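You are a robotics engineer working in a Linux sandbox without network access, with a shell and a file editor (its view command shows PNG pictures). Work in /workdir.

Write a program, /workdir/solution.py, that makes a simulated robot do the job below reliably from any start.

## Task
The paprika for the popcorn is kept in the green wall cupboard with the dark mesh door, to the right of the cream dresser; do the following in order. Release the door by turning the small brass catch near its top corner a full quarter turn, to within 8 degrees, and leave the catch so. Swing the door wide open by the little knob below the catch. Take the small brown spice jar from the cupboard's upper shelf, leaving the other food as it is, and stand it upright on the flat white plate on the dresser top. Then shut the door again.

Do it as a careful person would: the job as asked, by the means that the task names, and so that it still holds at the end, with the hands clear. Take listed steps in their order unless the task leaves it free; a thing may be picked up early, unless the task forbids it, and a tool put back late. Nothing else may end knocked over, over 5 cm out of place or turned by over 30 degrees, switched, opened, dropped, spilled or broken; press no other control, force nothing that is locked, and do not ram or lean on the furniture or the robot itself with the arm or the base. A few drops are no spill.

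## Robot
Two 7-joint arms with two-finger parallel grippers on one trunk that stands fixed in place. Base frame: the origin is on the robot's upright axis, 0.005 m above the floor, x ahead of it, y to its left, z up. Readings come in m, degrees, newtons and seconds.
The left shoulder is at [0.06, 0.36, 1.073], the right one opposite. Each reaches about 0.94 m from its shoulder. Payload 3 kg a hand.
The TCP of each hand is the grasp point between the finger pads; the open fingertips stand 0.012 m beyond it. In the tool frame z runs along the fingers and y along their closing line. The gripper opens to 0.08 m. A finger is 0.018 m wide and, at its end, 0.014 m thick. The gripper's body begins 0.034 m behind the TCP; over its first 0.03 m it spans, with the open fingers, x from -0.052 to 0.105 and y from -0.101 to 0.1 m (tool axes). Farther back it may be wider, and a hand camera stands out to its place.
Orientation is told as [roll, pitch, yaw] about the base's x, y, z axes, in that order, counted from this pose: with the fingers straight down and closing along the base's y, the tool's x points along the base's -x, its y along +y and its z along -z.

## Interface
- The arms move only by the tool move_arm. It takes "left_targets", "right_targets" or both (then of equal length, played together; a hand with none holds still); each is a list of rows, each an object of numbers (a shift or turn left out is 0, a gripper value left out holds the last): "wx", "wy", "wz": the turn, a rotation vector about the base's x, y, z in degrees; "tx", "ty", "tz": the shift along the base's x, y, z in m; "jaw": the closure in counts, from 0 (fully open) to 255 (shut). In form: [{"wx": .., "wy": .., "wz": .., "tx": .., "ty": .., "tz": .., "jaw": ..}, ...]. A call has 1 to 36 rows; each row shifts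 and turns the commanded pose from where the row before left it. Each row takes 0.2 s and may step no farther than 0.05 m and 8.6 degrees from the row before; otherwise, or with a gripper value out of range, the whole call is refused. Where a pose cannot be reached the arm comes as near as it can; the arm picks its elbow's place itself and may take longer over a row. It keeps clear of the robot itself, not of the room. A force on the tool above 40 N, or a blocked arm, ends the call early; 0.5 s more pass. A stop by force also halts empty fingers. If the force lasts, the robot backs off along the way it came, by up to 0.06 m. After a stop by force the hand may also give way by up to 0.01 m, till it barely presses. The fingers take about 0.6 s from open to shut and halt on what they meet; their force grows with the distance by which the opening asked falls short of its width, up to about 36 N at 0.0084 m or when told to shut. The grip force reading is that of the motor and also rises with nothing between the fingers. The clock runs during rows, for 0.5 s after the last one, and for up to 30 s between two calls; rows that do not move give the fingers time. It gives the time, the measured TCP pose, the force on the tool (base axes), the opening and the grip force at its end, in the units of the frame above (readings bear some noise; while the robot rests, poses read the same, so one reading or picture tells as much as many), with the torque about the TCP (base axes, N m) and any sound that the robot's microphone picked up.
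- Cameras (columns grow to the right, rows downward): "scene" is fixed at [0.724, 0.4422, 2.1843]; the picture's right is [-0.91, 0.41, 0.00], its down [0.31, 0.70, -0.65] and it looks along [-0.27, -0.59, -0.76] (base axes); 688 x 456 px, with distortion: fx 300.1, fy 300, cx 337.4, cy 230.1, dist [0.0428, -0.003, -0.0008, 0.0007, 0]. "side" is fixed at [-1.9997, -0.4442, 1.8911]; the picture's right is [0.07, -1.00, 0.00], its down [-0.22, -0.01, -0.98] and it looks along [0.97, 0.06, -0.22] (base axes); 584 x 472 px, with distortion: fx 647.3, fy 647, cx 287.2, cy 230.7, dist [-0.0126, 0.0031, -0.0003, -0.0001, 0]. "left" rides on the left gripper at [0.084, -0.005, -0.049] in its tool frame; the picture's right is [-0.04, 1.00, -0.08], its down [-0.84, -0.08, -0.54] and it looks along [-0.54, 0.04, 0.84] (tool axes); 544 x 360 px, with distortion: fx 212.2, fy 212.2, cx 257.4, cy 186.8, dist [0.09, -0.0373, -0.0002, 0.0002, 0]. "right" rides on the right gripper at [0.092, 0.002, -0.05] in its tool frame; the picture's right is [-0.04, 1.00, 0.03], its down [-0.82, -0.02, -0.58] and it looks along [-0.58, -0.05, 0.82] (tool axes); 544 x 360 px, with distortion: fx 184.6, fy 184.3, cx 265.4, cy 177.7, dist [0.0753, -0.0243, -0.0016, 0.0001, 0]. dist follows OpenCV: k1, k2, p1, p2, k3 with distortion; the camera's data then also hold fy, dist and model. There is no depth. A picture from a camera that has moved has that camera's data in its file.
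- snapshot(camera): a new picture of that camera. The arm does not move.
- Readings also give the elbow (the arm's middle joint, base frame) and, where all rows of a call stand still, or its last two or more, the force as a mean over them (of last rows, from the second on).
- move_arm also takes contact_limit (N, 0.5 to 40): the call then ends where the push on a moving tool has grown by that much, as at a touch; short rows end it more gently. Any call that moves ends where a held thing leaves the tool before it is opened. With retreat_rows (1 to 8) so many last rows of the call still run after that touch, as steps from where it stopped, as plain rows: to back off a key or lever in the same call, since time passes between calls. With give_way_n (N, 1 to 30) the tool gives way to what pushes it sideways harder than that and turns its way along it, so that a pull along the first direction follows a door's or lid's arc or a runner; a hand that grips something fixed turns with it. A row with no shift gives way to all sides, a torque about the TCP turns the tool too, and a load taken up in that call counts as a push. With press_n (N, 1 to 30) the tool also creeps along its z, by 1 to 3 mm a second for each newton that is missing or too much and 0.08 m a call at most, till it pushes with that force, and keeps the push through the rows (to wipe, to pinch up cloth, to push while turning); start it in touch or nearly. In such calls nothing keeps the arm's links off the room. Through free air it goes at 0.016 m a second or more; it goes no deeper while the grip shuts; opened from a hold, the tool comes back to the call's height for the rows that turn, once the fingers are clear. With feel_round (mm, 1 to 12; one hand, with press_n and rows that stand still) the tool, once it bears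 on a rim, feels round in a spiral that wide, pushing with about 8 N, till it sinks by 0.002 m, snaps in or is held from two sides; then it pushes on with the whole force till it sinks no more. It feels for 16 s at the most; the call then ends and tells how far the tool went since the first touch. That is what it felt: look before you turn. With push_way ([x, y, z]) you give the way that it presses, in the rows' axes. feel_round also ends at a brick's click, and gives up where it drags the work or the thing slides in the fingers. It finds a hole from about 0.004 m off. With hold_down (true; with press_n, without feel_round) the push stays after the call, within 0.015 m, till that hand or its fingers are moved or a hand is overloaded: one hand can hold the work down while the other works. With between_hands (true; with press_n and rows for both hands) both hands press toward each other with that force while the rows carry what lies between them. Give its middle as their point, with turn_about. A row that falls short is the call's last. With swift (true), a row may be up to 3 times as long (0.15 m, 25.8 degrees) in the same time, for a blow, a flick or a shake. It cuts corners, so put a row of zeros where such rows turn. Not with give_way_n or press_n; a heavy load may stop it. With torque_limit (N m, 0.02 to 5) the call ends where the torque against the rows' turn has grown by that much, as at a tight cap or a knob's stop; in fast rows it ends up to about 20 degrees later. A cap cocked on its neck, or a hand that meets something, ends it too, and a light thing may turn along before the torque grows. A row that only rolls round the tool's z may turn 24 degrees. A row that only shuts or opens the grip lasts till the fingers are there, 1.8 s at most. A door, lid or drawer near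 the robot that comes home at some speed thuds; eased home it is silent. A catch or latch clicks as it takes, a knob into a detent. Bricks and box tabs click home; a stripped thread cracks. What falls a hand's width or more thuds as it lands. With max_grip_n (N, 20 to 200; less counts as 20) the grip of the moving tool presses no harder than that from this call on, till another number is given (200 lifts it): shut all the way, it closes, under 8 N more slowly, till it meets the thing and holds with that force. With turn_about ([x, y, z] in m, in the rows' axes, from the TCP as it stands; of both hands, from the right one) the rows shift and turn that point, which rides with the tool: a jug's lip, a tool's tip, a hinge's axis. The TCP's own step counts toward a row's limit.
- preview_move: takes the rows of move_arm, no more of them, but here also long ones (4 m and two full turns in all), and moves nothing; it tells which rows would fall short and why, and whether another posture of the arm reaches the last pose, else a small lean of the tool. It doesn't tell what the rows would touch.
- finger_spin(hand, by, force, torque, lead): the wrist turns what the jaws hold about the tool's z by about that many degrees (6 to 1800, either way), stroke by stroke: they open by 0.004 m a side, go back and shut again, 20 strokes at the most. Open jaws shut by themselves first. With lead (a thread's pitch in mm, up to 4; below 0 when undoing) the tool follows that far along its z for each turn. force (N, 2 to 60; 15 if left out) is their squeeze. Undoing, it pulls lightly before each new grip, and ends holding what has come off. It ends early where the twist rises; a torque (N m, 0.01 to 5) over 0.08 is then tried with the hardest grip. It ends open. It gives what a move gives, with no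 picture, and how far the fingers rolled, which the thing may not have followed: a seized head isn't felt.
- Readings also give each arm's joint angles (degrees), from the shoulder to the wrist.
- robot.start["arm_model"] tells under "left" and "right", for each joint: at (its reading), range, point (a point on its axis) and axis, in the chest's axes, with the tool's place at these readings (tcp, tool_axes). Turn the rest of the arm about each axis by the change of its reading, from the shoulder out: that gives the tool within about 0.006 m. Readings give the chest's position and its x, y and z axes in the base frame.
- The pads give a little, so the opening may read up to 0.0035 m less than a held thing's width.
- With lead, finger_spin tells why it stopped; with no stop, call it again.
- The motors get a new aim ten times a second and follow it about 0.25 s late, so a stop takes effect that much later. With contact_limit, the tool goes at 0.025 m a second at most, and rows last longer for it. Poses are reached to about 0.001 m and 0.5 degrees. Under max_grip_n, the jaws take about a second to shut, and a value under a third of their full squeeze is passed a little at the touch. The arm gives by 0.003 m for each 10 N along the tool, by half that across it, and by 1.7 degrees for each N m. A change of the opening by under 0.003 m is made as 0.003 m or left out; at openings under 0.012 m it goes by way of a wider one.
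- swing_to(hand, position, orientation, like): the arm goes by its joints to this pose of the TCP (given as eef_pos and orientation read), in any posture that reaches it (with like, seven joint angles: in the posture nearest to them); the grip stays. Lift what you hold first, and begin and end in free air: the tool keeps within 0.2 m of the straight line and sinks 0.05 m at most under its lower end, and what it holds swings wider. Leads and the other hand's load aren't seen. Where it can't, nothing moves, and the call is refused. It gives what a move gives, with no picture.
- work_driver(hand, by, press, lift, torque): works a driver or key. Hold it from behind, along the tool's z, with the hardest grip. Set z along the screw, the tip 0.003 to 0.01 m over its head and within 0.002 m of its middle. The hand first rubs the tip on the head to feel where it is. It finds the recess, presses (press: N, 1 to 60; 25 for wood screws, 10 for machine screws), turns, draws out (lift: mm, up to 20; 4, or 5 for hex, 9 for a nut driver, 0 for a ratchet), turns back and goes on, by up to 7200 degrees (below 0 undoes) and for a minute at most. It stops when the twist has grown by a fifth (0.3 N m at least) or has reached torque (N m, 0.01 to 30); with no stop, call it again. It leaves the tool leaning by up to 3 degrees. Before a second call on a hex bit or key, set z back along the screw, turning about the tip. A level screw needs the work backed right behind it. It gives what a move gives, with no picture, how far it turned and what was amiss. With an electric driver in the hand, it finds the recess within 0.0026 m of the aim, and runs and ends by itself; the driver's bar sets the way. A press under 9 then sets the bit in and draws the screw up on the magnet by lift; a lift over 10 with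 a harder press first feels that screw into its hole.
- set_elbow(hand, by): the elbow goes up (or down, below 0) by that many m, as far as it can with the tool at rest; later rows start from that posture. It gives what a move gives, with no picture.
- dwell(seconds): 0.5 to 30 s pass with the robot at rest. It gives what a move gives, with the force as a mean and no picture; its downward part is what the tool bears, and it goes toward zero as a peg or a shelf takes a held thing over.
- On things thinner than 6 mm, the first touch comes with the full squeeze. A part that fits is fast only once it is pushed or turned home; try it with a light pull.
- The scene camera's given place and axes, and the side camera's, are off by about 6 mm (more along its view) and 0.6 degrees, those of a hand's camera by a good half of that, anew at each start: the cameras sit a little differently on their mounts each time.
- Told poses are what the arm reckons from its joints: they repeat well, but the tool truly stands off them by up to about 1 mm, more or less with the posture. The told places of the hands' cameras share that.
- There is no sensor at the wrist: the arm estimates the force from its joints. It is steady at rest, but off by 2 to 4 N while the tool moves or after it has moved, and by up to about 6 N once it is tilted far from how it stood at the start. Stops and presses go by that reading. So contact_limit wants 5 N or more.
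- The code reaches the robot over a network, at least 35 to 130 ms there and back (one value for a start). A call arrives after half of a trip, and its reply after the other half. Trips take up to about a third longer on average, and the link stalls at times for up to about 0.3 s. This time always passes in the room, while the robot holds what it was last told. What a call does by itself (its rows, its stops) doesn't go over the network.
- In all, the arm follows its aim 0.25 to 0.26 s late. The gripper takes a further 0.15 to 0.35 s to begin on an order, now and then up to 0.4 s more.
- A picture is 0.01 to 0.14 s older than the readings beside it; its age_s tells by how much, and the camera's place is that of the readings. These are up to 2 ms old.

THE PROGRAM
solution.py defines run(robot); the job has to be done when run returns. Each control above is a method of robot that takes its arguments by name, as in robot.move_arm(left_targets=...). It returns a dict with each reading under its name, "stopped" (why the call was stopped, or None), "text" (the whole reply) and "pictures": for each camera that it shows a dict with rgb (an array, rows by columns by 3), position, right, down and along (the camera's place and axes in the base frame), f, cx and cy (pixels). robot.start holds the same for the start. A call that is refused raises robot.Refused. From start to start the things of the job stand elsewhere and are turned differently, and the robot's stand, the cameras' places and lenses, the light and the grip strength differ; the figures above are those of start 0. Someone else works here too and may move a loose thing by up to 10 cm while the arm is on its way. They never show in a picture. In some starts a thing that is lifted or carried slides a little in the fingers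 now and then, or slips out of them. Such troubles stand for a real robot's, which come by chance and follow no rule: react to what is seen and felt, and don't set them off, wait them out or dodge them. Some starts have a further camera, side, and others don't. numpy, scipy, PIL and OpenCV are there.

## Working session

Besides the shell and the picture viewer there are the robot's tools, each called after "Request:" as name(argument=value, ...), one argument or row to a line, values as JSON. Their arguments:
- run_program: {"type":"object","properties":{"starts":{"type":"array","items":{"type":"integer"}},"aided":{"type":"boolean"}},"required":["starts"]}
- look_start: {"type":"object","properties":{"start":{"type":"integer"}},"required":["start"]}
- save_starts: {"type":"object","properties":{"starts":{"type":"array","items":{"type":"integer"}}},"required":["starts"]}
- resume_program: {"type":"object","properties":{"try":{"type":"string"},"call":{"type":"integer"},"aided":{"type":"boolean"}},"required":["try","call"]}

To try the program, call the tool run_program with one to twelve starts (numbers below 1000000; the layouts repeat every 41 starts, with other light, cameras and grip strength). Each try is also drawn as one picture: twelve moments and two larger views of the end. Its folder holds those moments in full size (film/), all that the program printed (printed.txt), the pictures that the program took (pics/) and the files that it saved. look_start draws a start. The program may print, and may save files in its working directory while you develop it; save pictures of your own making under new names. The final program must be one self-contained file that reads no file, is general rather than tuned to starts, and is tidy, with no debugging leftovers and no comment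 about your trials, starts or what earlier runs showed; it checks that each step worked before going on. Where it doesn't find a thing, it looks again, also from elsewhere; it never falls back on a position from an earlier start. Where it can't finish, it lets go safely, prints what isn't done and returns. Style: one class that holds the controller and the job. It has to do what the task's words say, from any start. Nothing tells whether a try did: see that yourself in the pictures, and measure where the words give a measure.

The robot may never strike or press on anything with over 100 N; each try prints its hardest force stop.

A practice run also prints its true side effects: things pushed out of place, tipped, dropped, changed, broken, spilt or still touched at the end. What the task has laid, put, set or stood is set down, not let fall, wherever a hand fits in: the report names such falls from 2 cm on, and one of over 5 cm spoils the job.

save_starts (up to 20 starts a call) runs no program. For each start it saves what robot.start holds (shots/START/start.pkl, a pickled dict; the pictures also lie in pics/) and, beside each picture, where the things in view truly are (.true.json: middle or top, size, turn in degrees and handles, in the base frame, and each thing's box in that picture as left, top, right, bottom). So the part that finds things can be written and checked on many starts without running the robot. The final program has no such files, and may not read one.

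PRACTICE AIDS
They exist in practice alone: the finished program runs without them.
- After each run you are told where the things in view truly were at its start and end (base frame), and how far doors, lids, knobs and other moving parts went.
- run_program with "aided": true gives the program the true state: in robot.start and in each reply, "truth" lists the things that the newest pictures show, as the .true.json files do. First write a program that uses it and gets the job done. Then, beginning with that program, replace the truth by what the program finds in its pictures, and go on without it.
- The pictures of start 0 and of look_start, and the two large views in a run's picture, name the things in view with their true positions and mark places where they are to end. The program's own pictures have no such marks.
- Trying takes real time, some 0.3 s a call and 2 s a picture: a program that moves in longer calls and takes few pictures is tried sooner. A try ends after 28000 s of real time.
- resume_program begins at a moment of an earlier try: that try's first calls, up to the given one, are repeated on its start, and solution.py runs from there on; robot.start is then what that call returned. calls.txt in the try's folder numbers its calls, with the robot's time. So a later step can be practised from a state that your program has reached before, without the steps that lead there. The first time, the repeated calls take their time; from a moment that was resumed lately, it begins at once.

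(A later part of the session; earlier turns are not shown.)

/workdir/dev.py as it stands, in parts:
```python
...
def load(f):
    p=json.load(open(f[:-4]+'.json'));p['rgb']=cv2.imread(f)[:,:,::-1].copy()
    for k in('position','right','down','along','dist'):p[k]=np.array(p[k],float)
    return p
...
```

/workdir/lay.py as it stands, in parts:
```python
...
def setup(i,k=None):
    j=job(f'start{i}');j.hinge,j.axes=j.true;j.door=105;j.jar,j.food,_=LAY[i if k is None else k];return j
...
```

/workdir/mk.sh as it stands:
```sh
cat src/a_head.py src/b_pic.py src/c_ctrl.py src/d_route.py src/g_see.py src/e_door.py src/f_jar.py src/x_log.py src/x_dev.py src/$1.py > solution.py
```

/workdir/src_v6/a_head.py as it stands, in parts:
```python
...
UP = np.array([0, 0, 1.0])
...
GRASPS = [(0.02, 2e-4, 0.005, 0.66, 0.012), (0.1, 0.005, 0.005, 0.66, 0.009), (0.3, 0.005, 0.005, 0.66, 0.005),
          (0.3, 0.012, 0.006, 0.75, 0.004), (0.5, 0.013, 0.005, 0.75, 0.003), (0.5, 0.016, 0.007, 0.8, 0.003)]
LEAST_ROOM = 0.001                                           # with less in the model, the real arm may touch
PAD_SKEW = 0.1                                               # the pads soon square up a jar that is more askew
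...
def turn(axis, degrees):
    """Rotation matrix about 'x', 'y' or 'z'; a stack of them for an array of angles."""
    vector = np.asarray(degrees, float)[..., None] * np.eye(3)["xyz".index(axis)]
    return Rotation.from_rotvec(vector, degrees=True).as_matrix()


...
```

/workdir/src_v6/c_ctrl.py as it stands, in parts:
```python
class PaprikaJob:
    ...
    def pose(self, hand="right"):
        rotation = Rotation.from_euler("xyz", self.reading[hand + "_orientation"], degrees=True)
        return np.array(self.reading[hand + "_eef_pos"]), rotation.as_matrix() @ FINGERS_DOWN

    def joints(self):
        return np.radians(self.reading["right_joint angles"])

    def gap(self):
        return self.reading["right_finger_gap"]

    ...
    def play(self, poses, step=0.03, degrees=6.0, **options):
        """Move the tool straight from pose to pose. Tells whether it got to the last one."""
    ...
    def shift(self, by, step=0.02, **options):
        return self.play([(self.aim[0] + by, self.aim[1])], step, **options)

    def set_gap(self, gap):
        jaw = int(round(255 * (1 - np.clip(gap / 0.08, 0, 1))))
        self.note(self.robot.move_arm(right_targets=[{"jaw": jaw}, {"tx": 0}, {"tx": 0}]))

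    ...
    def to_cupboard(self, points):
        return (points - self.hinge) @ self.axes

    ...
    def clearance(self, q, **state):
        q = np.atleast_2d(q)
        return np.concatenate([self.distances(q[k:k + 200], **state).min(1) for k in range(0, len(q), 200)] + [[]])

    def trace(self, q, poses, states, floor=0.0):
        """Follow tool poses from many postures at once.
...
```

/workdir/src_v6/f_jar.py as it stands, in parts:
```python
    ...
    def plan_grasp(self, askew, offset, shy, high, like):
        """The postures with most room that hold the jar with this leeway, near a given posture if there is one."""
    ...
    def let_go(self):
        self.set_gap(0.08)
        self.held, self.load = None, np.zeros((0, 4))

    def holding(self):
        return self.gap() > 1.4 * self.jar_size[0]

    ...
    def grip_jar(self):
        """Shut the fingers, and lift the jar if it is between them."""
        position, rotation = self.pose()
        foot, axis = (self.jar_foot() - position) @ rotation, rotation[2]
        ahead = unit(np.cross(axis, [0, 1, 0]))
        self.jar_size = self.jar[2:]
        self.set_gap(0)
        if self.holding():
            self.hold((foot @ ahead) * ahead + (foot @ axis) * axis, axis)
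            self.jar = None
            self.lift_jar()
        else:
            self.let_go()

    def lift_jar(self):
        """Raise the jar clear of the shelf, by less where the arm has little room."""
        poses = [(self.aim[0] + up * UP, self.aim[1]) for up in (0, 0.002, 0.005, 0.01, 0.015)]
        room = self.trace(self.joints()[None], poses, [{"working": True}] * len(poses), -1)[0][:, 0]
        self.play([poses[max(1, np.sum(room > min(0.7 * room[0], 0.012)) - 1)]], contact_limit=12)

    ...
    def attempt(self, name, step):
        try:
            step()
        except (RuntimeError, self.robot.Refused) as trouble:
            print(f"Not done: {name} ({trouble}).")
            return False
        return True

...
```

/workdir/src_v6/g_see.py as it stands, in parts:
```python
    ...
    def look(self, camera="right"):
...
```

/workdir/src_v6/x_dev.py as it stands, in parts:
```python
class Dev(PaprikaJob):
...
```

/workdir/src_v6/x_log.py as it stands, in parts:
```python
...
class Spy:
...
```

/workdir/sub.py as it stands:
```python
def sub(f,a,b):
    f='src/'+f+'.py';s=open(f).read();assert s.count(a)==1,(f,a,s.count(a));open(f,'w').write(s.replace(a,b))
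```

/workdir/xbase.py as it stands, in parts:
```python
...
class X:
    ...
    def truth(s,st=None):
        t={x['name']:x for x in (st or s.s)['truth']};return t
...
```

Request:
run_program(
  starts=[103,104,105,106,107,108,109,110],
)

```text
start 103: the program ran to its end; ended at 437 s after 175 calls; force stops 0; side effects: none; picture: runs/077_start103/film.png
truly, at the start (base frame, m): meat safe catch middle [0.533, -0.903, 1.51], turned to -0.0 degrees (shut 0.0, open 90.0); meat safe door middle [0.336, -0.901, 1.429], turned to 0.0 degrees (shut 0.0, open 105.0); spice jar middle [0.227, -1.046, 1.478], turned 97.0 degrees; enamel plate middle [0.654, -0.032, 0.88], turned -6.0 degrees; cheese wheel middle [0.26, -0.989, 1.263], turned -133.0 degrees; dry salami middle [0.385, -0.982, 1.459], turned 165.0 degrees; ham sandwich middle [0.437, -1.029, 1.243]; grater crank middle [0.718, 0.343, 0.957], turned to 0.0 degrees (shut 0.0, open 360.0); dry salami middle [0.404, -1.089, 1.459], turned 175.0 degrees; lard pot middle [0.975, 0.359, 1.447], turned -96.0 degrees; lard pot lid middle [0.975, 0.359, 1.463], turned -96.0 degrees
truly, at the end (base frame, m): meat safe catch middle [0.548, -0.904, 1.525], turned to 90.0 degrees (shut 0.0, open 90.0); meat safe door middle [0.336, -0.901, 1.429], turned to -0.0 degrees (shut 0.0, open 105.0); spice jar middle [0.649, -0.028, 0.914], turned 171.0 degrees; enamel plate middle [0.654, -0.032, 0.88], turned -6.0 degrees; dry salami middle [0.385, -0.982, 1.459], turned 165.0 degrees; grater crank middle [0.718, 0.343, 0.957], turned to 0.0 degrees (shut 0.0, open 360.0); dry salami middle [0.404, -1.089, 1.459], turned 175.0 degrees; ham sandwich middle [0.437, -1.029, 1.243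]; tea ball drawer middle [0.846, -0.787, 1.326], slid to 0.0 (shut 0.0, open 0.122); cheese wheel middle [0.26, -0.989, 1.263], turned -133.0 degrees; lard pot middle [0.975, 0.359, 1.447], turned -96.0 degrees; lard pot lid middle [0.975, 0.359, 1.463], turned -96.0 degrees
truly, parts that move: meat safe catch turns from 0 (shut) to 90 (open) degrees: -0 at the start, -0 to 90 on the way, 90 at the end; meat safe door turns from 0 (shut) to 105 (open) degrees: 0 at the start, 0 to 105 on the way, -0 at the end; grater crank turns from 0 (shut) to 360 (open) degrees: 0 at the start, 0 to 0 on the way, 0 at the end; dial scale pan slides from 0 (shut) to 30 (open) mm: 0 at the start, 0 to 0 on the way, 0 at the end; egg cup drawer slides from 0 (shut) to 122 (open) mm: 0 at the start, 0 to 0 on the way, 0 at the end; tea ball drawer slides from 0 (shut) to 122 (open) mm: 0 at the start, 0 to 0 on the way, 0 at the end; napkin ring drawer slides from 0 (shut) to 122 (open) mm: 0 at the start, 0 to 0 on the way, 0 at the end; calendar weekday dial turns from 0 (shut) to 270 (open) degrees: 104.2 at the start, 104.2 to 104.2 on the way, 104.2 at the end

start 104: the program ran to its end; ended at 463 s after 200 calls; force stops 0; side effects: none; picture: runs/077_start104/film.png
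truly, at the start (base frame, m): 
truly, at the end (base frame, m): 
truly, parts that move: meat safe catch turns from 0 (shut) to 90 (open) degrees: -0 at the start, -0 to 90 on the way, 90 at the end; meat safe door turns from 0 (shut) to 105 (open) degrees: 0 at the start, 0 to 105 on the way, 69.2 at the end; grater crank turns from 0 (shut) to 360 (open) degrees: 0 at the start, 0 to 0 on the way, 0 at the end; dial scale pan slides from 0 (shut) to 30 (open) mm: 0 at the start, 0 to 0 on the way, 0 at the end; egg cup drawer slides from 0 (shut) to 122 (open) mm: 0 at the start, 0 to 0 on the way, 0 at the end; cake candle drawer slides from 0 (shut) to 122 (open) mm: 0 at the start, 0 to 0 on the way, 0 at the end; napkin ring drawer slides from 0 (shut) to 122 (open) mm: 0 at the start, 0 to 0 on the way, 0 at the end; tea ball drawer slides from 0 (shut) to 122 (open) mm: 0 at the start, 0 to 0 on the way, 0 at the end

start 105: the program ran to its end; ended at 418 s after 178 calls; force stops 0; side effects: none; picture: runs/077_start105/film.png
truly, at the start (base frame, m): meat safe catch middle [0.64, -0.77, 1.496], turned to -0.0 degrees (shut 0.0, open 90.0); meat safe door middle [0.444, -0.782, 1.415], turned to 0.0 degrees (shut 0.0, open 105.0); spice jar middle [0.369, -0.937, 1.464], turned 152.0 degrees; enamel plate middle [0.702, 0.106, 0.866], turned -2.0 degrees; cheese wheel middle [0.395, -0.908, 1.248], turned -150.0 degrees; grater crank middle [0.739, 0.485, 0.943], turned to 0.0 degrees (shut 0.0, open 360.0); sandwich press lid middle [-0.081, -0.744, 0.939], turned to -0.0 degrees (shut 0.0, open 100.0)
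truly, at the end (base frame, m): meat safe catch middle [0.655, -0.771, 1.511], turned to 90.0 degrees (shut 0.0, open 90.0); meat safe door middle [0.444, -0.782, 1.415], turned to -0.0 degrees (shut 0.0, open 105.0); spice jar middle [0.704, 0.1, 0.9], turned -155.0 degrees; enamel plate middle [0.702, 0.106, 0.866], turned -2.0 degrees; dry salami middle [0.565, -0.85, 1.445], turned 170.0 degrees; dry salami middle [0.528, -0.935, 1.445], turned -172.0 degrees; ham sandwich middle [0.553, -0.903, 1.229]; grater crank middle [0.739, 0.485, 0.943], turned to 0.0 degrees (shut 0.0, open 360.0); napkin ring drawer middle [0.95, -0.521, 1.312], slid to 0.0 (shut 0.0, open 0.122); tea ball drawer middle [0.945, -0.634, 1.312], slid to 0.0 (shut 0.0, open 0.122); cheese wheel middle [0.395, -0.908, 1.248], turned -150.0 degrees; dry salami middle [0.531, -1.008, 1.445], turned -166.0 degrees
truly, parts that move: meat safe catch turns from 0 (shut) to 90 (open) degrees: -0 at the start, -0 to 90 on the way, 90 at the end; meat safe door turns from 0 (shut) to 105 (open) degrees: 0 at the start, 0 to 105 on the way, -0 at the end; grater crank turns from 0 (shut) to 360 (open) degrees: 0 at the start, 0 to 0 on the way, 0 at the end; sandwich press lid turns from 0 (shut) to 100 (open) degrees: -0 at the start, -0 to -0 on the way, -0 at the end; tea ball drawer slides from 0 (shut) to 122 (open) mm: 0 at the start, 0 to 0 on the way, 0 at the end; napkin ring drawer slides from 0 (shut) to 122 (open) mm: 0 at the start, 0 to 0 on the way, 0 at the end; calendar weekday dial turns from 0 (shut) to 270 (open) degrees: 164.8 at the start, 164.8 to 164.8 on the way, 164.8 at the end; dial scale pan slides from 0 (shut) to 30 (open) mm: 0 at the start, 0 to 0 on the way, 0 at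 the end

start 106: the program ran to its end; ended at 466 s after 182 calls; force stops 0; side effects: none; picture: runs/077_start106/film.png
truly, at the start (base frame, m): meat safe catch middle [0.643, -0.774, 1.508], turned to -0.0 degrees (shut 0.0, open 90.0); meat safe door middle [0.447, -0.792, 1.428], turned to 0.0 degrees (shut 0.0, open 105.0); spice jar middle [0.352, -0.924, 1.477], turned 91.0 degrees; enamel plate middle [0.678, 0.104, 0.878], turned -1.0 degrees; cheese wheel middle [0.395, -0.877, 1.26], turned 120.0 degrees; grater crank middle [0.704, 0.483, 0.956], turned to 0.0 degrees (shut 0.0, open 360.0); sandwich press lid middle [-0.079, -0.769, 0.951], turned to -0.0 degrees (shut 0.0, open 100.0); lard pot middle [0.959, 0.525, 1.446], turned -91.0 degrees; lard pot lid middle [0.959, 0.525, 1.461], turned -91.0 degrees
truly, at the end (base frame, m): meat safe catch middle [0.658, -0.774, 1.524], turned to 90.0 degrees (shut 0.0, open 90.0); meat safe door middle [0.447, -0.792, 1.428], turned to -0.0 degrees (shut 0.0, open 105.0); spice jar middle [0.67, 0.104, 0.913], turned -177.0 degrees; enamel plate middle [0.678, 0.104, 0.878], turned -1.0 degrees; dry salami middle [0.566, -0.85, 1.457], turned 149.0 degrees; grater crank middle [0.704, 0.483, 0.956], turned to 0.0 degrees (shut 0.0, open 360.0); cheese wheel middle [0.395, -0.877, 1.26], turned 120.0 degrees; dry salami middle [0.508, -0.966, 1.457], turned -171.0 degrees; ham sandwich middle [0.56, -0.91, 1.241]; napkin ring drawer middle [0.945, -0.516, 1.324], slid to 0.0 (shut 0.0, open 0.122); tea ball drawer middle [0.943, -0.628, 1.324], slid to 0.0 (shut 0.0, open 0.122); lard pot middle [0.959, 0.525, 1.446], turned -91.0 degrees; lard pot lid middle [0.959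, 0.525, 1.461], turned -91.0 degrees
truly, parts that move: meat safe catch turns from 0 (shut) to 90 (open) degrees: -0 at the start, -0 to 90 on the way, 90 at the end; meat safe door turns from 0 (shut) to 105 (open) degrees: 0 at the start, 0 to 105 on the way, -0 at the end; grater crank turns from 0 (shut) to 360 (open) degrees: 0 at the start, 0 to 0 on the way, 0 at the end; sandwich press lid turns from 0 (shut) to 100 (open) degrees: -0 at the start, -0 to -0 on the way, -0 at the end; dial scale pan slides from 0 (shut) to 30 (open) mm: 0 at the start, 0 to 0 on the way, 0 at the end; tea ball drawer slides from 0 (shut) to 122 (open) mm: 0 at the start, 0 to 0 on the way, 0 at the end; napkin ring drawer slides from 0 (shut) to 122 (open) mm: 0 at the start, 0 to 0 on the way, 0 at the end; calendar weekday dial turns from 0 (shut) to 270 (open) degrees: 226.1 at the start, 226.1 to 226.1 on the way, 226.1 at the end

start 107: the program ran to its end; ended at 439 s after 176 calls; force stops 0; side effects: none; picture: runs/077_start107/film.png
truly, at the start (base frame, m): meat safe catch middle [0.608, -0.781, 1.497], turned to -0.0 degrees (shut 0.0, open 90.0); meat safe door middle [0.412, -0.805, 1.417], turned to 0.0 degrees (shut 0.0, open 105.0); spice jar middle [0.404, -0.855, 1.462], turned 120.0 degrees; enamel plate middle [0.616, 0.097, 0.867], turned 1.0 degrees; cheese wheel middle [0.314, -0.904, 1.249], turned 150.0 degrees; lard pot middle [0.884, 0.527, 1.435], turned -89.0 degrees; lard pot lid middle [0.884, 0.527, 1.45], turned -89.0 degrees; grater crank middle [0.63, 0.477, 0.945], turned to 0.0 degrees (shut 0.0, open 360.0); sunflower oil bottle middle [0.906, 0.402, 1.554], turned -89.0 degrees; mould drawer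 middle [0.892, 0.05, 1.313], slid to 0.0 (shut 0.0, open 0.122)
truly, at the end (base frame, m): meat safe catch middle [0.623, -0.781, 1.513], turned to 90.0 degrees (shut 0.0, open 90.0); meat safe door middle [0.412, -0.805, 1.417], turned to -0.0 degrees (shut 0.0, open 105.0); spice jar middle [0.609, 0.097, 0.898], turned -139.0 degrees; enamel plate middle [0.616, 0.097, 0.867], turned 1.0 degrees; dry salami middle [0.537, -0.878, 1.446], turned 149.0 degrees; lard pot middle [0.884, 0.527, 1.435], turned -89.0 degrees; lard pot lid middle [0.884, 0.527, 1.45], turned -89.0 degrees; grater crank middle [0.63, 0.477, 0.945], turned to 0.0 degrees (shut 0.0, open 360.0); sunflower oil bottle middle [0.906, 0.402, 1.554], turned -89.0 degrees; dry salami middle [0.506, -0.982, 1.446], turned -179.0 degrees; ham sandwich middle [0.529, -0.92, 1.23]; napkin ring drawer middle [0.901, -0.514, 1.313], slid to 0.0 (shut 0.0, open 0.122); tea ball drawer middle [0.903, -0.627, 1.313], slid to 0.0 (shut 0.0, open 0.122); cheese wheel middle [0.314, -0.904, 1.249], turned 150.0 degrees; mould drawer middle [0.892, 0.05, 1.313], slid to 0.0 (shut 0.0, open 0.122)
truly, parts that move: meat safe catch turns from 0 (shut) to 90 (open) degrees: -0 at the start, -0 to 90 on the way, 90 at the end; meat safe door turns from 0 (shut) to 105 (open) degrees: 0 at the start, 0 to 105 on the way, -0 at the end; grater crank turns from 0 (shut) to 360 (open) degrees: 0 at the start, 0 to 0 on the way, 0 at the end; mould drawer slides from 0 (shut) to 122 (open) mm: 0 at the start, 0 to 0 on the way, 0 at the end; dial scale pan slides from 0 (shut) to 30 (open) mm: 0 at the start, 0 to 0 on the way, 0 at the end; napkin ring drawer slides from 0 (shut) to 122 (open) mm: 0 at the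 start, 0 to 0 on the way, 0 at the end; toothpick drawer slides from 0 (shut) to 122 (open) mm: 0 at the start, 0 to 0 on the way, 0 at the end; piping drawer slides from 0 (shut) to 122 (open) mm: 0 at the start, 0 to 0 on the way, 0 at the end

start 108: the program ran to its end; ended at 258 s after 119 calls; force stops 0; side effects: none; picture: runs/077_start108/film.png
truly, at the start (base frame, m): meat safe catch middle [0.524, -0.883, 1.504], turned to -0.0 degrees (shut 0.0, open 90.0); meat safe door middle [0.327, -0.879, 1.423], turned to 0.0 degrees (shut 0.0, open 105.0); spice jar middle [0.263, -0.899, 1.472], turned -103.0 degrees; enamel plate middle [0.653, -0.014, 0.874], turned -7.0 degrees; cheese wheel middle [0.221, -0.995, 1.254], turned 50.0 degrees; grater crank middle [0.72, 0.361, 0.951], turned to 0.0 degrees (shut 0.0, open 360.0); dry salami middle [0.42, -0.967, 1.453], turned 159.0 degrees
truly, at the end (base frame, m): meat safe catch middle [0.539, -0.885, 1.519], turned to 90.0 degrees (shut 0.0, open 90.0); meat safe door middle [0.327, -0.879, 1.423], turned to 0.0 degrees (shut 0.0, open 105.0); spice jar middle [0.65, -0.011, 0.908], turned -19.0 degrees; enamel plate middle [0.653, -0.014, 0.874], turned -7.0 degrees; dry salami middle [0.42, -0.967, 1.453], turned 159.0 degrees; grater crank middle [0.72, 0.361, 0.951], turned to 0.0 degrees (shut 0.0, open 360.0); dry salami middle [0.396, -1.061, 1.453], turned 173.0 degrees; ham sandwich middle [0.426, -1.008, 1.237]; napkin ring drawer middle [0.852, -0.658, 1.32], slid to 0.0 (shut 0.0, open 0.122); tea ball drawer middle [0.838, -0.77, 1.32], slid to 0.0 (shut 0.0, open 0.122)
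truly, parts that move: meat safe catch turns from 0 (shut) to 90 (open) degrees: -0 at the start, -0 to 90 on the way, 90 at the end; meat safe door turns from 0 (shut) to 105 (open) degrees: 0 at the start, 0 to 105 on the way, 0 at the end; grater crank turns from 0 (shut) to 360 (open) degrees: 0 at the start, 0 to 0 on the way, 0 at the end; dial scale pan slides from 0 (shut) to 30 (open) mm: 0 at the start, 0 to 0 on the way, 0 at the end; cake candle drawer slides from 0 (shut) to 122 (open) mm: 0 at the start, 0 to 0 on the way, 0 at the end; egg cup drawer slides from 0 (shut) to 122 (open) mm: 0 at the start, 0 to 0 on the way, 0 at the end; toothpick drawer slides from 0 (shut) to 122 (open) mm: 0 at the start, 0 to 0 on the way, 0 at the end; tea ball drawer slides from 0 (shut) to 122 (open) mm: 0 at the start, 0 to 0 on the way, 0 at the end

start 109: the program ran to its end; ended at 371 s after 176 calls; force stops 0; side effects: none; picture: runs/077_start109/film.png
truly, at the start (base frame, m): meat safe catch middle [0.755, -0.676, 1.499], turned to -0.0 degrees (shut 0.0, open 90.0); meat safe door middle [0.563, -0.718, 1.418], turned to 0.0 degrees (shut 0.0, open 105.0); spice jar middle [0.52, -0.888, 1.466], turned 6.0 degrees; enamel plate middle [0.684, 0.199, 0.869], turned 6.0 degrees; cheese wheel middle [0.542, -0.885, 1.253], turned 140.0 degrees; left shutter middle [0.099, -0.92, 1.649], turned to 166.0 degrees (shut 0.0, open 170.0); sandwich press plug middle [-0.01, -1.061, 1.139], turned -174.0 degrees; sandwich press lid middle [0.038, -0.759, 0.942], turned to -0.0 degrees (shut 0.0, open 100.0); mould drawer middle [0.963, 0.178, 1.315], slid to 0.0 (shut 0.0, open 0.122); grater crank middle [0.664, 0.579, 0.946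], turned to 0.0 degrees (shut 0.0, open 360.0); enamel mug middle [0.934, 0.146, 1.439], turned -134.0 degrees
truly, at the end (base frame, m): meat safe catch middle [0.77, -0.675, 1.514], turned to 90.0 degrees (shut 0.0, open 90.0); meat safe door middle [0.563, -0.718, 1.418], turned to -0.0 degrees (shut 0.0, open 105.0); spice jar middle [0.682, 0.198, 0.902], turned 100.0 degrees; enamel plate middle [0.684, 0.199, 0.869], turned 6.0 degrees; dry salami middle [0.679, -0.788, 1.447], turned -178.0 degrees; dry salami middle [0.687, -0.874, 1.447], turned -173.0 degrees; ham sandwich middle [0.689, -0.821, 1.232]; napkin ring drawer middle [1.023, -0.383, 1.315], slid to 0.0 (shut 0.0, open 0.122); tea ball drawer middle [1.036, -0.496, 1.315], slid to 0.0 (shut 0.0, open 0.122); mould drawer middle [0.963, 0.178, 1.315], slid to 0.0 (shut 0.0, open 0.122); grater crank middle [0.664, 0.579, 0.946], turned to 0.0 degrees (shut 0.0, open 360.0); enamel mug middle [0.934, 0.146, 1.439], turned -134.0 degrees
truly, parts that move: meat safe catch turns from 0 (shut) to 90 (open) degrees: -0 at the start, -0 to 90 on the way, 90 at the end; meat safe door turns from 0 (shut) to 105 (open) degrees: 0 at the start, 0 to 105 on the way, -0 at the end; left shutter turns from 0 (shut) to 170 (open) degrees: 166 at the start, 166 to 166 on the way, 166 at the end; sandwich press lid turns from 0 (shut) to 100 (open) degrees: -0 at the start, -0 to -0 on the way, -0 at the end; mould drawer slides from 0 (shut) to 122 (open) mm: 0 at the start, 0 to 0 on the way, 0 at the end; grater crank turns from 0 (shut) to 360 (open) degrees: 0 at the start, 0 to 0 on the way, 0 at the end; tea ball drawer slides from 0 (shut) to 122 (open) mm: 0 at the start, 0 to 0 on the way, 0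 at the end; napkin ring drawer slides from 0 (shut) to 122 (open) mm: 0 at the start, 0 to 0 on the way, 0 at the end

start 110: the program ran to its end; ended at 344 s after 137 calls; force stops 0; side effects: none; picture: runs/077_start110/film.png
truly, at the start (base frame, m): meat safe catch middle [0.751, -0.732, 1.505], turned to -0.0 degrees (shut 0.0, open 90.0); meat safe door middle [0.558, -0.775, 1.424], turned to 0.0 degrees (shut 0.0, open 105.0); spice jar middle [0.422, -0.889, 1.474], turned -131.0 degrees; enamel plate middle [0.675, 0.143, 0.875], turned 6.0 degrees; grater crank middle [0.653, 0.523, 0.952], turned to 0.0 degrees (shut 0.0, open 360.0); sandwich press lid middle [0.034, -0.818, 0.948], turned to -0.0 degrees (shut 0.0, open 100.0); cheese wheel middle [0.477, -0.926, 1.259], turned 146.0 degrees; lard pot middle [0.9, 0.596, 1.442], turned -84.0 degrees; lard pot lid middle [0.9, 0.596, 1.458], turned -84.0 degrees; sunflower oil bottle middle [0.934, 0.474, 1.561], turned -84.0 degrees
truly, at the end (base frame, m): meat safe catch middle [0.766, -0.73, 1.52], turned to 90.0 degrees (shut 0.0, open 90.0); meat safe door middle [0.558, -0.775, 1.424], turned to -0.0 degrees (shut 0.0, open 105.0); spice jar middle [0.467, -0.979, 1.474], turned -138.0 degrees; enamel plate middle [0.675, 0.143, 0.875], turned 6.0 degrees; dry salami middle [0.679, -0.84, 1.454], turned -162.0 degrees; grater crank middle [0.653, 0.523, 0.952], turned to 0.0 degrees (shut 0.0, open 360.0); ham sandwich middle [0.685, -0.877, 1.238]; dry salami middle [0.669, -0.942, 1.454], turned -173.0 degrees; napkin ring drawer middle [1.017, -0.438, 1.321], slid to 0.0 (shut 0.0, open 0.122); lard pot middle [0.9, 0.596, 1.442], turned -84.0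 degrees; tea ball drawer middle [1.03, -0.55, 1.321], slid to 0.0 (shut 0.0, open 0.122); lard pot lid middle [0.9, 0.596, 1.458], turned -84.0 degrees; sunflower oil bottle middle [0.934, 0.474, 1.561], turned -84.0 degrees
truly, parts that move: meat safe catch turns from 0 (shut) to 90 (open) degrees: -0 at the start, -0 to 90 on the way, 90 at the end; meat safe door turns from 0 (shut) to 105 (open) degrees: 0 at the start, 0 to 105 on the way, -0 at the end; grater crank turns from 0 (shut) to 360 (open) degrees: 0 at the start, 0 to 0 on the way, 0 at the end; sandwich press lid turns from 0 (shut) to 100 (open) degrees: -0 at the start, -0 to -0 on the way, -0 at the end; tea ball drawer slides from 0 (shut) to 122 (open) mm: 0 at the start, 0 to 0 on the way, 0 at the end; napkin ring drawer slides from 0 (shut) to 122 (open) mm: 0 at the start, 0 to 0 on the way, 0 at the end; calendar weekday dial turns from 0 (shut) to 270 (open) degrees: 56.7 at the start, 56.7 to 56.7 on the way, 56.7 at the end; calendar month dial turns from 0 (shut) to 308 (open) degrees: 302.6 at the start, 302.6 to 302.6 on the way, 302.6 at the end
Not done: stand the jar on the plate (the arm can't reach the jar without touching the cupboard).
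```

View /workdir/runs/077_start104/film.png

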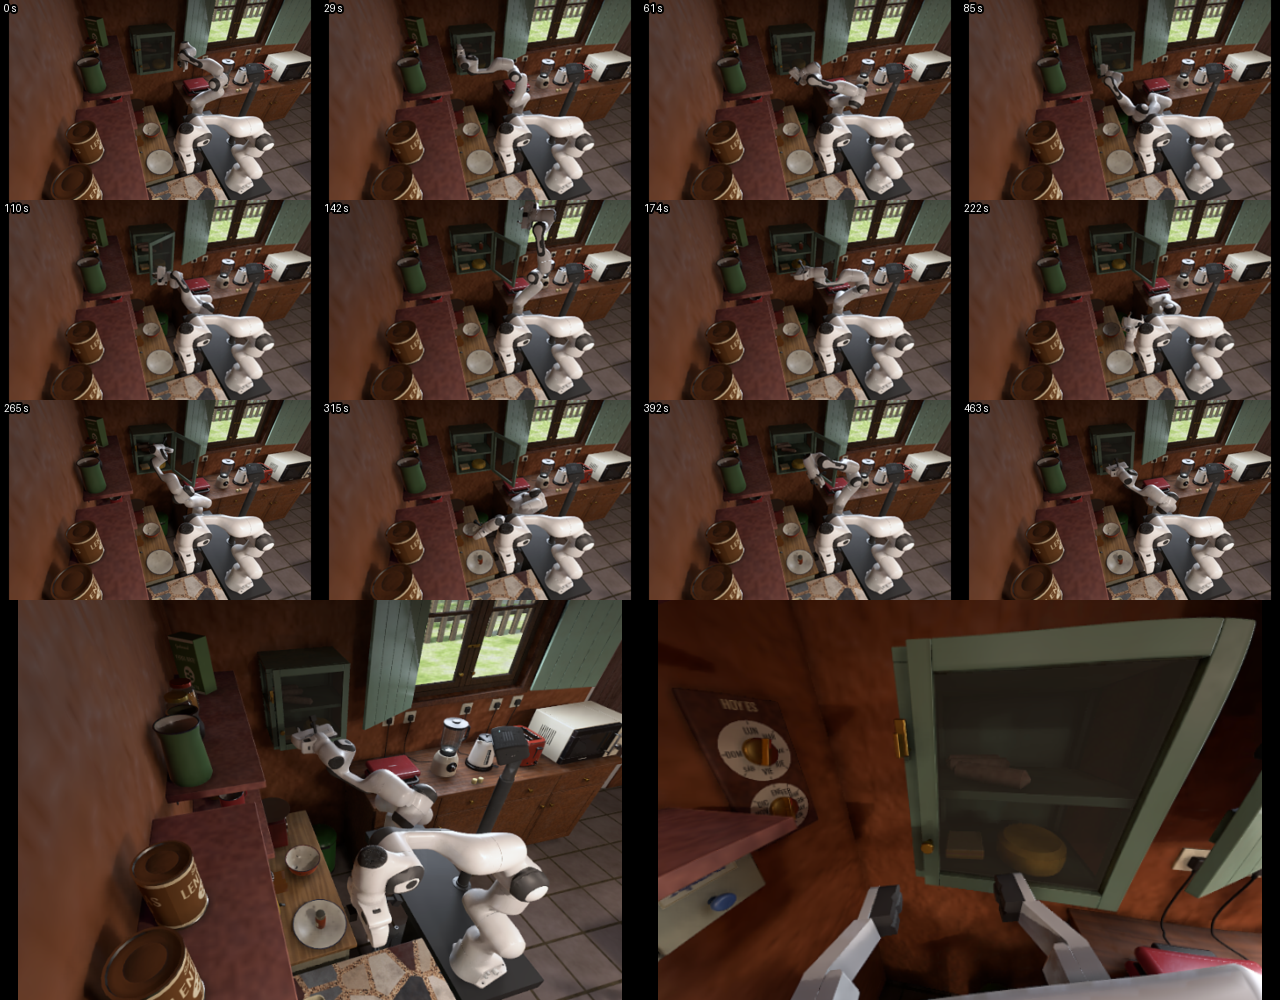

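```bash
cd /workdir && ls runs/077_start104/pics | tr '\n' ' '; echo; ls runs/077_start110/pics | tr '\n' ' '; echo; tail -22 runs/077_start104/calls.txt | cut -c1-150; cat mont.py; cat runs/077_start104/printed.txt | head
```

```text
000_left.json 000_left.png 000_right.json 000_right.png 000_scene.json 000_scene.png 000_side.json 000_side.png 004_right.json 004_right.png 009_right.json 009_right.png 014_right.json 014_right.png 018_right.json 018_right.png 025_right.json 025_right.png 070_right.json 070_right.png 086_right.json 086_right.png 100_right.json 100_right.png 105_right.json 105_right.png 133_right.json 133_right.png 137_right.json 137_right.png 140_right.json 140_right.png 156_left.json 156_left.png 157_scene.json 157_scene.png 162_left.json 162_left.png 163_scene.json 163_scene.png 164_right.json 164_right.png 167_left.json 167_left.png 168_scene.json 168_scene.png 170_left.json 170_left.png 171_scene.json 171_scene.png 174_right.json 174_right.png 216_right.json 216_right.png 229_right.json 229_right.png 237_right.json 237_right.png 
000_left.json 000_left.png 000_right.json 000_right.png 000_scene.json 000_scene.png 000_side.json 000_side.png 004_right.json 004_right.png 006_right.json 006_right.png 009_right.json 009_right.png 013_right.json 013_right.png 020_right.json 020_right.png 034_right.json 034_right.png 050_right.json 050_right.png 072_right.json 072_right.png 074_right.json 074_right.png 093_right.json 093_right.png 096_right.json 096_right.png 098_right.json 098_right.png 105_right.json 105_right.png 107_right.json 107_right.png 111_right.json 111_right.png 113_right.json 113_right.png 117_right.json 117_right.png 119_right.json 119_right.png 122_right.json 122_right.png 124_right.json 124_right.png 128_right.json 128_right.png 130_right.json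 130_right.png 150_right.json 150_right.png 164_right.json 164_right.png 169_right.json 169_right.png 
179 418.7 s move_arm
180 418.8 s snapshot
181 422.6 s move_arm
182 424.1 s move_arm
183 426.5 s move_arm
184 428.9 s move_arm
185 431.3 s move_arm
186 433.4 s move_arm
187 435.6 s move_arm
188 437.8 s move_arm
189 441.1 s move_arm
190 442.7 s move_arm
191 444.0 s move_arm
192 444.2 s snapshot
193 451.0 s move_arm
194 454.8 s move_arm
195 457.7 s move_arm
196 459.1 s set_elbow
197 460.1 s move_arm
198 460.9 s move_arm
199 461.0 s snapshot
200 462.6 s move_arm
import sys,cv2,numpy as np,glob,pickle
def mont(ims,cols,out,w=None,labels=None):
    w=w or ims[0].shape[1];h=int(w*ims[0].shape[0]/ims[0].shape[1])
    ims=[cv2.resize(np.ascontiguousarray(i),(w,h),interpolation=cv2.INTER_CUBIC if w>i.shape[1] else cv2.INTER_AREA) for i in ims]
    if labels:
        for i,l in zip(ims,labels): cv2.putText(i,str(l),(3,14),0,.5,(0,255,255),1)
    while len(ims)%cols: ims.append(ims[0]*0)
    cv2.imwrite(out,np.vstack([np.hstack(ims[k:k+cols]) for k in range(0,len(ims),cols)]))
if __name__=='__main__':
    fs=sys.argv[3:]
    mont([cv2.imread(f) for f in fs],int(sys.argv[1]),'v/a.png',int(sys.argv[2]),[f.split('/')[1][:16]+' '+f.split('/')[-1][:-4] for f in fs])
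```

```bash
cd /workdir && python mont.py 3 420 runs/077_start110/pics/{074,093,096,098,107,169}_right.png
```

```text
(no output)
```

View /workdir/v/a.png

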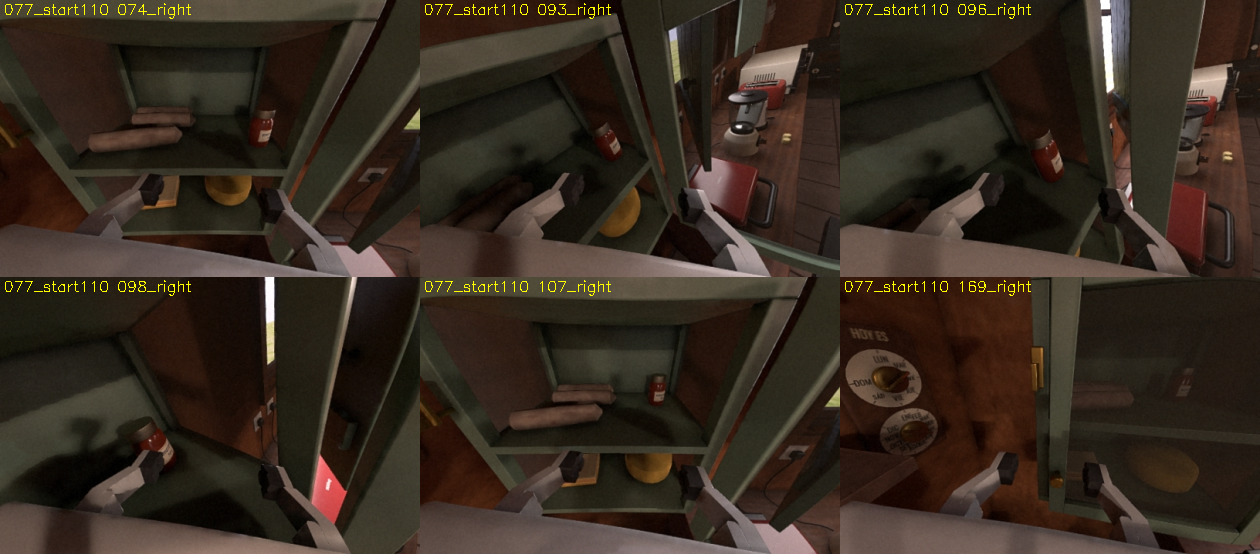

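```bash
cd /workdir && export OMP_NUM_THREADS=1 OPENBLAS_NUM_THREADS=1 && grep -il "shy\|drag\|coax\|pinch" src/x_t*.py q*.py | tr '\n' ' '; cat > q60.py <<'E'
from lay import *
def best(j,lee,n=1):
    g=sum([j.plan_grasp(*lee,None)[:4] for _ in range(n)],[]);c=j.clearance(np.array(g));k=c.argmax();return (c[k]*1000).round(1).item()
cases=[setup(13),setup(28,13),setup(9)]
j=cases[1];j.jar=np.r_[j.to_cupboard(np.array([.467,-.979,1.474]))[:2],j.jar[2:]]
for j in cases:
    print(j.jar)
    for lee in [GRASPS[-1][:4],(.1,.002,.02,.75),(.5,.002,.02,.75),(.1,.01,.018,.75),(.5,.01,.018,.75),(.1,.016,.0165,.75),(.5,.016,.0165,.75),(.3,.002,.024,.75),(.3,.01,.022,.75),(.3,.016,.02,.75)]: print(' ',lee,best(j,lee),flush=True)
E
python q60.py
```

```text
src/x_t8.py [ 0.055 -0.174  0.022  0.081]
  (0.5, 0.016, 0.007, 0.8) -4.0
  (0.1, 0.002, 0.02, 0.75) -0.6
  (0.5, 0.002, 0.02, 0.75) 2.7
  (0.1, 0.01, 0.018, 0.75) 0.6
  (0.5, 0.01, 0.018, 0.75) 2.4
  (0.1, 0.016, 0.0165, 0.75) 0.7
  (0.5, 0.016, 0.0165, 0.75) 1.7
  (0.3, 0.002, 0.024, 0.75) 3.5
  (0.3, 0.01, 0.022, 0.75) 4.4
  (0.3, 0.016, 0.02, 0.75) 3.5
[ 0.082 -0.202  0.022  0.081]
  (0.5, 0.016, 0.007, 0.8) -4.2
  (0.1, 0.002, 0.02, 0.75) -2.2
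  (0.5, 0.002, 0.02, 0.75) -1.6
  (0.1, 0.01, 0.018, 0.75) -3.0
  (0.5, 0.01, 0.018, 0.75) 0.7
  (0.1, 0.016, 0.0165, 0.75) -1.8
  (0.5, 0.016, 0.0165, 0.75) -0.4
  (0.3, 0.002, 0.024, 0.75) 0.4
  (0.3, 0.01, 0.022, 0.75) -0.5
  (0.3, 0.016, 0.02, 0.75) 3.7
[ 0.15  -0.244  0.019  0.072]
  (0.5, 0.016, 0.007, 0.8) -12.9
  (0.1, 0.002, 0.02, 0.75) -5.8
  (0.5, 0.002, 0.02, 0.75) -5.8
  (0.1, 0.01, 0.018, 0.75) -6.6
  (0.5, 0.01, 0.018, 0.75) -5.7
  (0.1, 0.016, 0.0165, 0.75) -6.9
  (0.5, 0.016, 0.0165, 0.75) -7.7
  (0.3, 0.002, 0.024, 0.75) -3.3
  (0.3, 0.01, 0.022, 0.75) -3.7
  (0.3, 0.016, 0.02, 0.75) -5.6
```

```bash
cd /workdir && cat src/x_t8.py; grep -l "shy" runs/0*/printed.txt | head; cat stub.py | head -20; cat src/x_t10.py
```

```text
def resumed(robot,i):
    import json
    sp=Spy(robot);sp.start=pickle.load(open(f'/workdir/shots/{i}/start.pkl','rb'));j=Dev(sp);j.reading=robot.start;j.aim=j.pose()
    t={x['name']:x for x in json.load(open(f'/workdir/shots/{i}/pics/000_scene.true.json'))['things']};h=np.array(t['meat safe door']['pivot']);v=np.array(t['meat safe catch']['pivot'])-h
    j.hinge,j.axes=h,turn('z',np.degrees(np.arctan2(v[1],v[0])-np.arctan2(-0.0205,0.407)));j.door=104.5;return j
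def run(robot):
    j=resumed(robot,5);p0,R0=j.pose();ahead=unit(R0[:,2]*[1,1,0])
    def jar():
        j.robot.snapshot(camera='right');t=j.robot.truth['spice jar'];return np.array(t['centre']),t['tilt']
    c,_=jar()
    for short in(0.016,0.021,0.025,0.028,0.031):
        j.play([(np.r_[c[:2],p0[2]-0.008]-short*ahead,R0)],0.005);j.set_gap(0.055)
        j.set_gap(0,20);g=j.gap();j.shift(-0.012*ahead,0.003);g2=j.gap();j.set_gap(0.06);c1,tilt=jar()
        print('PINCH',short,g,g2,(c1-c)@ahead,(c1-c)@R0[:,1],tilt);c=c1
    print(' '*2500)
def run(robot):
    b=robot.start;print({k:v for k,v in b.items() if k.startswith(('right_','stop'))},[l for l in b['text'].split('\n') if not l.startswith(('left_','right_','chest','time'))])
    a=robot.snapshot(camera='right');print([t for t in a.get('truth',[]) if t['name']=='spice jar'])
def resumed(robot,i,snap):
    sp=Spy(robot);sp.start=pickle.load(open(f'/workdir/shots/{i}/start.pkl','rb'));j=Dev(sp);j.reading=robot.start;j.aim=j.pose()
    j.__dict__.update(pickle.load(open('/workdir/runs/'+snap,'rb'))['state']);return j
def run(robot):
    j=resumed(robot,19,'026_start19/snap09J.pkl');GRASPS[:]=[(.5,.012,.004,.72,0)]
    def jar(tag):
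        j.look();t=j.robot.truth['spice jar'];print('JAR',tag,j.to_cupboard(np.array(t['centre'])),(t['centre']-j.pose()[0])@j.pose()[1],t['tilt'],j.gap(),j.pose()[1][2],j.held)
    for n in('reach_jar','lift_jar','back_out','carry_to','see_held_jar','lower_jar','leave_jar','set_gap'):
        def g(*a,f=getattr(j,n),n=n):
            r=f(*a);jar(n);return r
        setattr(j,n,g)
    global FIRM_GRIP
    FIRM_GRIP=1,1;j.survey_shelf=lambda:0
    j.take_jar() and j.stand_jar()
    print(' '*2500)
```

```bash
cd /workdir && grep -H "PINCH" runs/*/printed.txt | cut -c1-200; f=$(grep -l PINCH runs/*/printed.txt | head -1); head -c 3000 $f | cut -c1-200
```

```text
runs/021_start5/printed.txt:PINCH 0.016 0.0435 0.0435 -0.009848298666928598 -0.002563311910682484 0
runs/021_start5/printed.txt:PINCH 0.021 0.0423 0.0415 -0.002712254275971983 -0.008015567092101725 0
runs/021_start5/printed.txt:PINCH 0.025 0.0 0.0 0.012068246530946082 -0.0019350074960482347 0
runs/021_start5/printed.txt:PINCH 0.028 0.0 0.0 0.008500224335467774 0.000791120094661386 0
runs/021_start5/printed.txt:PINCH 0.031 0.0 0.0 0.004924149333464299 0.001281655955341242 0
  2 move_ [3] t193.3 p[0.4644,-0.9148,1.4645] q[13,56,-116,83,80,57,-204] F[1.5,1.3,0.5] T[0.08,0.08,-0.06] g0.0796 [90.0, 104.6]
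  3 move_ [3,200] t194.8 p[0.4648,-0.9149,1.4644] q[13,56,-116,83,80,57,-204] F[1.4,1.6,0.6] T[0.06,0.16,-0.01] g0.0546 [90.0, 104.6]
  4 move_ [3,20] t196.4 p[0.4647,-0.9149,1.4644] q[13,56,-116,83,80,57,-204] F[1.3,1.6,0.6] T[0.09,0.19,-0.03] g0.0435 [90.0, 104.6]
  5 move_ [5] t198.0 p[0.4624,-0.9056,1.4646] q[15,56,-117,85,80,57,-205] F[8.5,-8.9,5.0] T[0.14,0.38,0.38] g0.0435 [90.0, 104.6]
  6 move_ [3,200] t199.9 p[0.4626,-0.9055,1.4646] q[15,56,-117,85,80,57,-205] F[1.1,0.1,0.3] T[0.07,0.03,0.02] g0.0595 [90.0, 104.6]
PINCH 0.016 0.0435 0.0435 -0.009848298666928598 -0.002563311910682484 0
  8 move_ [1] t200.8 p[0.4631,-0.9021,1.4621] q[16,56,-118,86,79,58,-205] F[7.5,-5.7,-0.6] T[0.31,0.26,0.41] g0.0595 [90.0, 104.6]
  9 move_ [3,200] t202.6 p[0.4639,-0.9014,1.4628] q[16,56,-118,86,79,58,-205] F[7.3,-5.9,0.3] T[0.25,0.37,0.46] g0.0546 [90.0, 104.6]
  10 move_ [3,20] t204.6 p[0.4634,-0.902,1.462] q[16,56,-118,86,79,58,-205] F[6.7,-6.1,0.2] T[0.39,0.44,0.39] g0.0423 [90.0, 104.6]
  11 move_ [5] t206.2 p[0.4652,-0.8944,1.46] q[18,54,-118,86,79,59,-208] F[17.4,-16,0.4] T[0.27,-0.01,1.2] g0.0415 [90.0, 104.6]
  12 move_ [3,200] t207.7 p[0.4649,-0.8936,1.4588] q[18,54,-118,86,78,60,-207] F[19.9,-20.8,-0.6] T[1.13,1.13,2.04] g0.0604 [90.0, 104.6]
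PINCH 0.021 0.0423 0.0415 -0.002712254275971983 -0.008015567092101725 0
  14 move_ [2] t208.8 p[0.467,-0.8904,1.4638] q[18,56,-118,86,78,58,-205] F[3.5,1.3,-0.8] T[-0.14,0.04,-0.18] g0.0604 [90.0, 104.6]
  15 move_ [3,200] t210.2 p[0.4661,-0.8905,1.4644] q[18,57,-119,87,78,57,-204] F[4.1,-1,0.0] T[0.1,0.22,0.09] g0.0554 [90.0, 104.6]
  16 move_ [3,20] t212.3 p[0.4661,-0.89,1.4639] q[18,56,-119,87,78,57,-204] F[5.1,-0.1,0.6] T[0.12,0.39,-0.09] g0.0 [90.0, 104.6]
  17 move_ [5] t213.9 p[0.4653,-0.8797,1.4625] q[20,57,-120,89,78,58,-204] F[11,-4.7,0.3] T[0.23,0.6,0.39] g0.0 [90.0, 104.6]
  18 move_ [3,200] t216.3 p[0.4646,-0.8801,1.4627] q[19,57,-120,88,78,58,-204] F[-0.5,0.4,0.5] T[0.13,0.05,0.06] g0.0604 [90.0, 104.6]
PINCH 0.025 0.0 0.0 0.012068246530946082 -0.0019350074960482347 0
  20 move_ [5] t217.9 p[0.4702,-0.8975,1.4647] q[16,56,-117,85,78,57,-203] F[-1.5,1.9,0.3] T[-0.06,0.02,0.03] g0.0604 [90.0, 104.6]
  21 move_ [3,200] t219.3 p[0.4696,-0.8975,1.4646] q[16,56,-118,85,78,57,-203] F[-0.9,1.9,0.0] T[-0.05,-0.09,0.11] g0.0554 [90.0, 104.6]
  22 move_ [3,20] t221.0 p[0.4696,-0.8973,1.4647] q[16,56,-118,85,78,57,-203] F[-1.1,2,0.0] T[-0.05,-0.1,0.15] g0.0 [90.0, 104.6]
  23 move_ [5] t222.6 p[0.466,-0.8869,1.4635] q[19,56,-119,88,78,57,-204] F[2.5,-0.7,-1.9] T[-0.09,-0.04,0.13] g0.0 [90.0, 104.6]
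  24 move_ [3,200] t224.3 p[0.466,-0.8867,1.464] q[19,57,-119,88,78,57,-203] F[2.4,0.7,-1.8] T[-0.15,0.13,-0.04] g0.06 [90.0, 104.6]
PINCH 0.028 0.0 0.0 0.008500224335467774 0.000791120094661386 0
  26 move_ [4] t225.8 p[0.471,-0.9024,1.4645] q[15,56,-117,84,79,57,-203] F[0.1,1.5,-
```

```bash
cd /workdir && export OMP_NUM_THREADS=1 OPENBLAS_NUM_THREADS=1 && python - <<'E'
from sub import sub
sub('a_head','''(0.5, 0.016, 0.007, 0.8, 0.003)]
''','''(0.5, 0.016, 0.007, 0.8, 0.003),
          (0.3, 0.012, 0.014, 0.75, 0.003), (0.4, 0.008, 0.019, 0.75, 0.003)]
NIP = 0.009                                                  # a grasp this short of the axis isn't fit to carry by
''')
sub('f_jar','''        self.jar_size = self.jar[2:]
        self.set_gap(0)
''','''        self.jar_size = self.jar[2:]
        if foot @ ahead > NIP:
            self.draw_jar(foot)
            return
        self.set_gap(0)
''')
sub('f_jar','''    def lift_jar(self):''','''    def draw_jar(self, foot):
        """Nip a far jar with the fingertips and draw it over the shelf, to where the hand gets round it."""
        jar, self.jar = self.jar, None
        position, rotation = self.aim
        bearing, yaw = self.rng.uniform([-50, -10], [20, 10], (300, 2)).T
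        poses = [(position + 0.002 * UP + 0.04 * share * (self.axes @ turn("z", bearing))[:, :, 1],
                  turn("z", share * yaw) @ rotation) for share in np.linspace(0.1, 1, 7)]
        room, _ = self.trace(np.tile(self.joints(), (len(yaw), 1)), poses, [{}] * len(poses), -1)
        best = room[-1].argmax()
        print('draw room',room[:,best],bearing[best],yaw[best])
        poses, self.jar = [(positions[best], rotations[best]) for positions, rotations in poses], jar
        self.set_gap(0)
        if self.holding():
            self.play(poses, contact_limit=12)
            self.shift((position - self.aim[0]) * UP, contact_limit=8)
            self.jar[:2] = self.to_cupboard(self.aim[0] + self.aim[1] @ foot)[:2]
        self.let_go()

    def lift_jar(self):''')
E
cat > src/x_t13.py <<'E'
def resumed(robot,i,snap):
    sp=Spy(robot);sp.start=pickle.load(open(f'/workdir/shots/{i}/start.pkl','rb'));j=Dev(sp);j.reading=robot.start;j.aim=j.pose()
    j.__dict__.update(pickle.load(open('/workdir/runs/'+snap,'rb'))['state']);return j
def run(robot):
    j=Dev(Spy(robot)) if robot.start['time_s']<1 else resumed(robot,13,'074_start13/snap08S.pkl')
    def jar(tag):
        if j.food is None: return
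        j.look();t=j.robot.truth['spice jar'];print('JAR',tag,j.to_cupboard(np.array(t['centre'])),(t['centre']-j.pose()[0])@j.pose()[1],t.get('tilt'),j.gap(),j.pose()[1][2])
    for n in('reach_jar','draw_jar','set_gap'):
        def g(*a,f=getattr(j,n),n=n):
            r=f(*a);jar(n);return r
        setattr(j,n,g)
    j.run() if robot.start['time_s']<1 else j.attempt('jar',j.move_jar)
    print(' '*2500)
E
sh mk.sh x_t13; grep -n -m3 -B4 "^spot_jar" runs/074_start13/printed.txt | cut -c1-120 | head -6
```

```text
63-  56 move_ [8] t163.4 p[0.6654,-0.6662,1.518] q[-146,-50,85,63,-30,60,-106] F[2.3,3.3,-0.6] T[-0.09,0.43,-0.13] g0.08
64-  57 move_ [1] t164.2 p[0.6655,-0.6669,1.5178] q[-147,-50,85,62,-30,60,-106] F[4.2,3.9,-0.5] T[0.01,0.31,-0.26] g0.08
65-  59 move_ [5] t165.9 p[0.5409,-0.6858,1.5161] q[-111,-42,56,103,-42,28,-102] F[5.2,3.6,1.6] T[0.11,0.33,-0.53] g0.08
66-fit_jar [ 0.052  -0.1767  0.0222  0.784 ]
67:spot_jar [ 0.052  -0.1767  0.0222]
--
```

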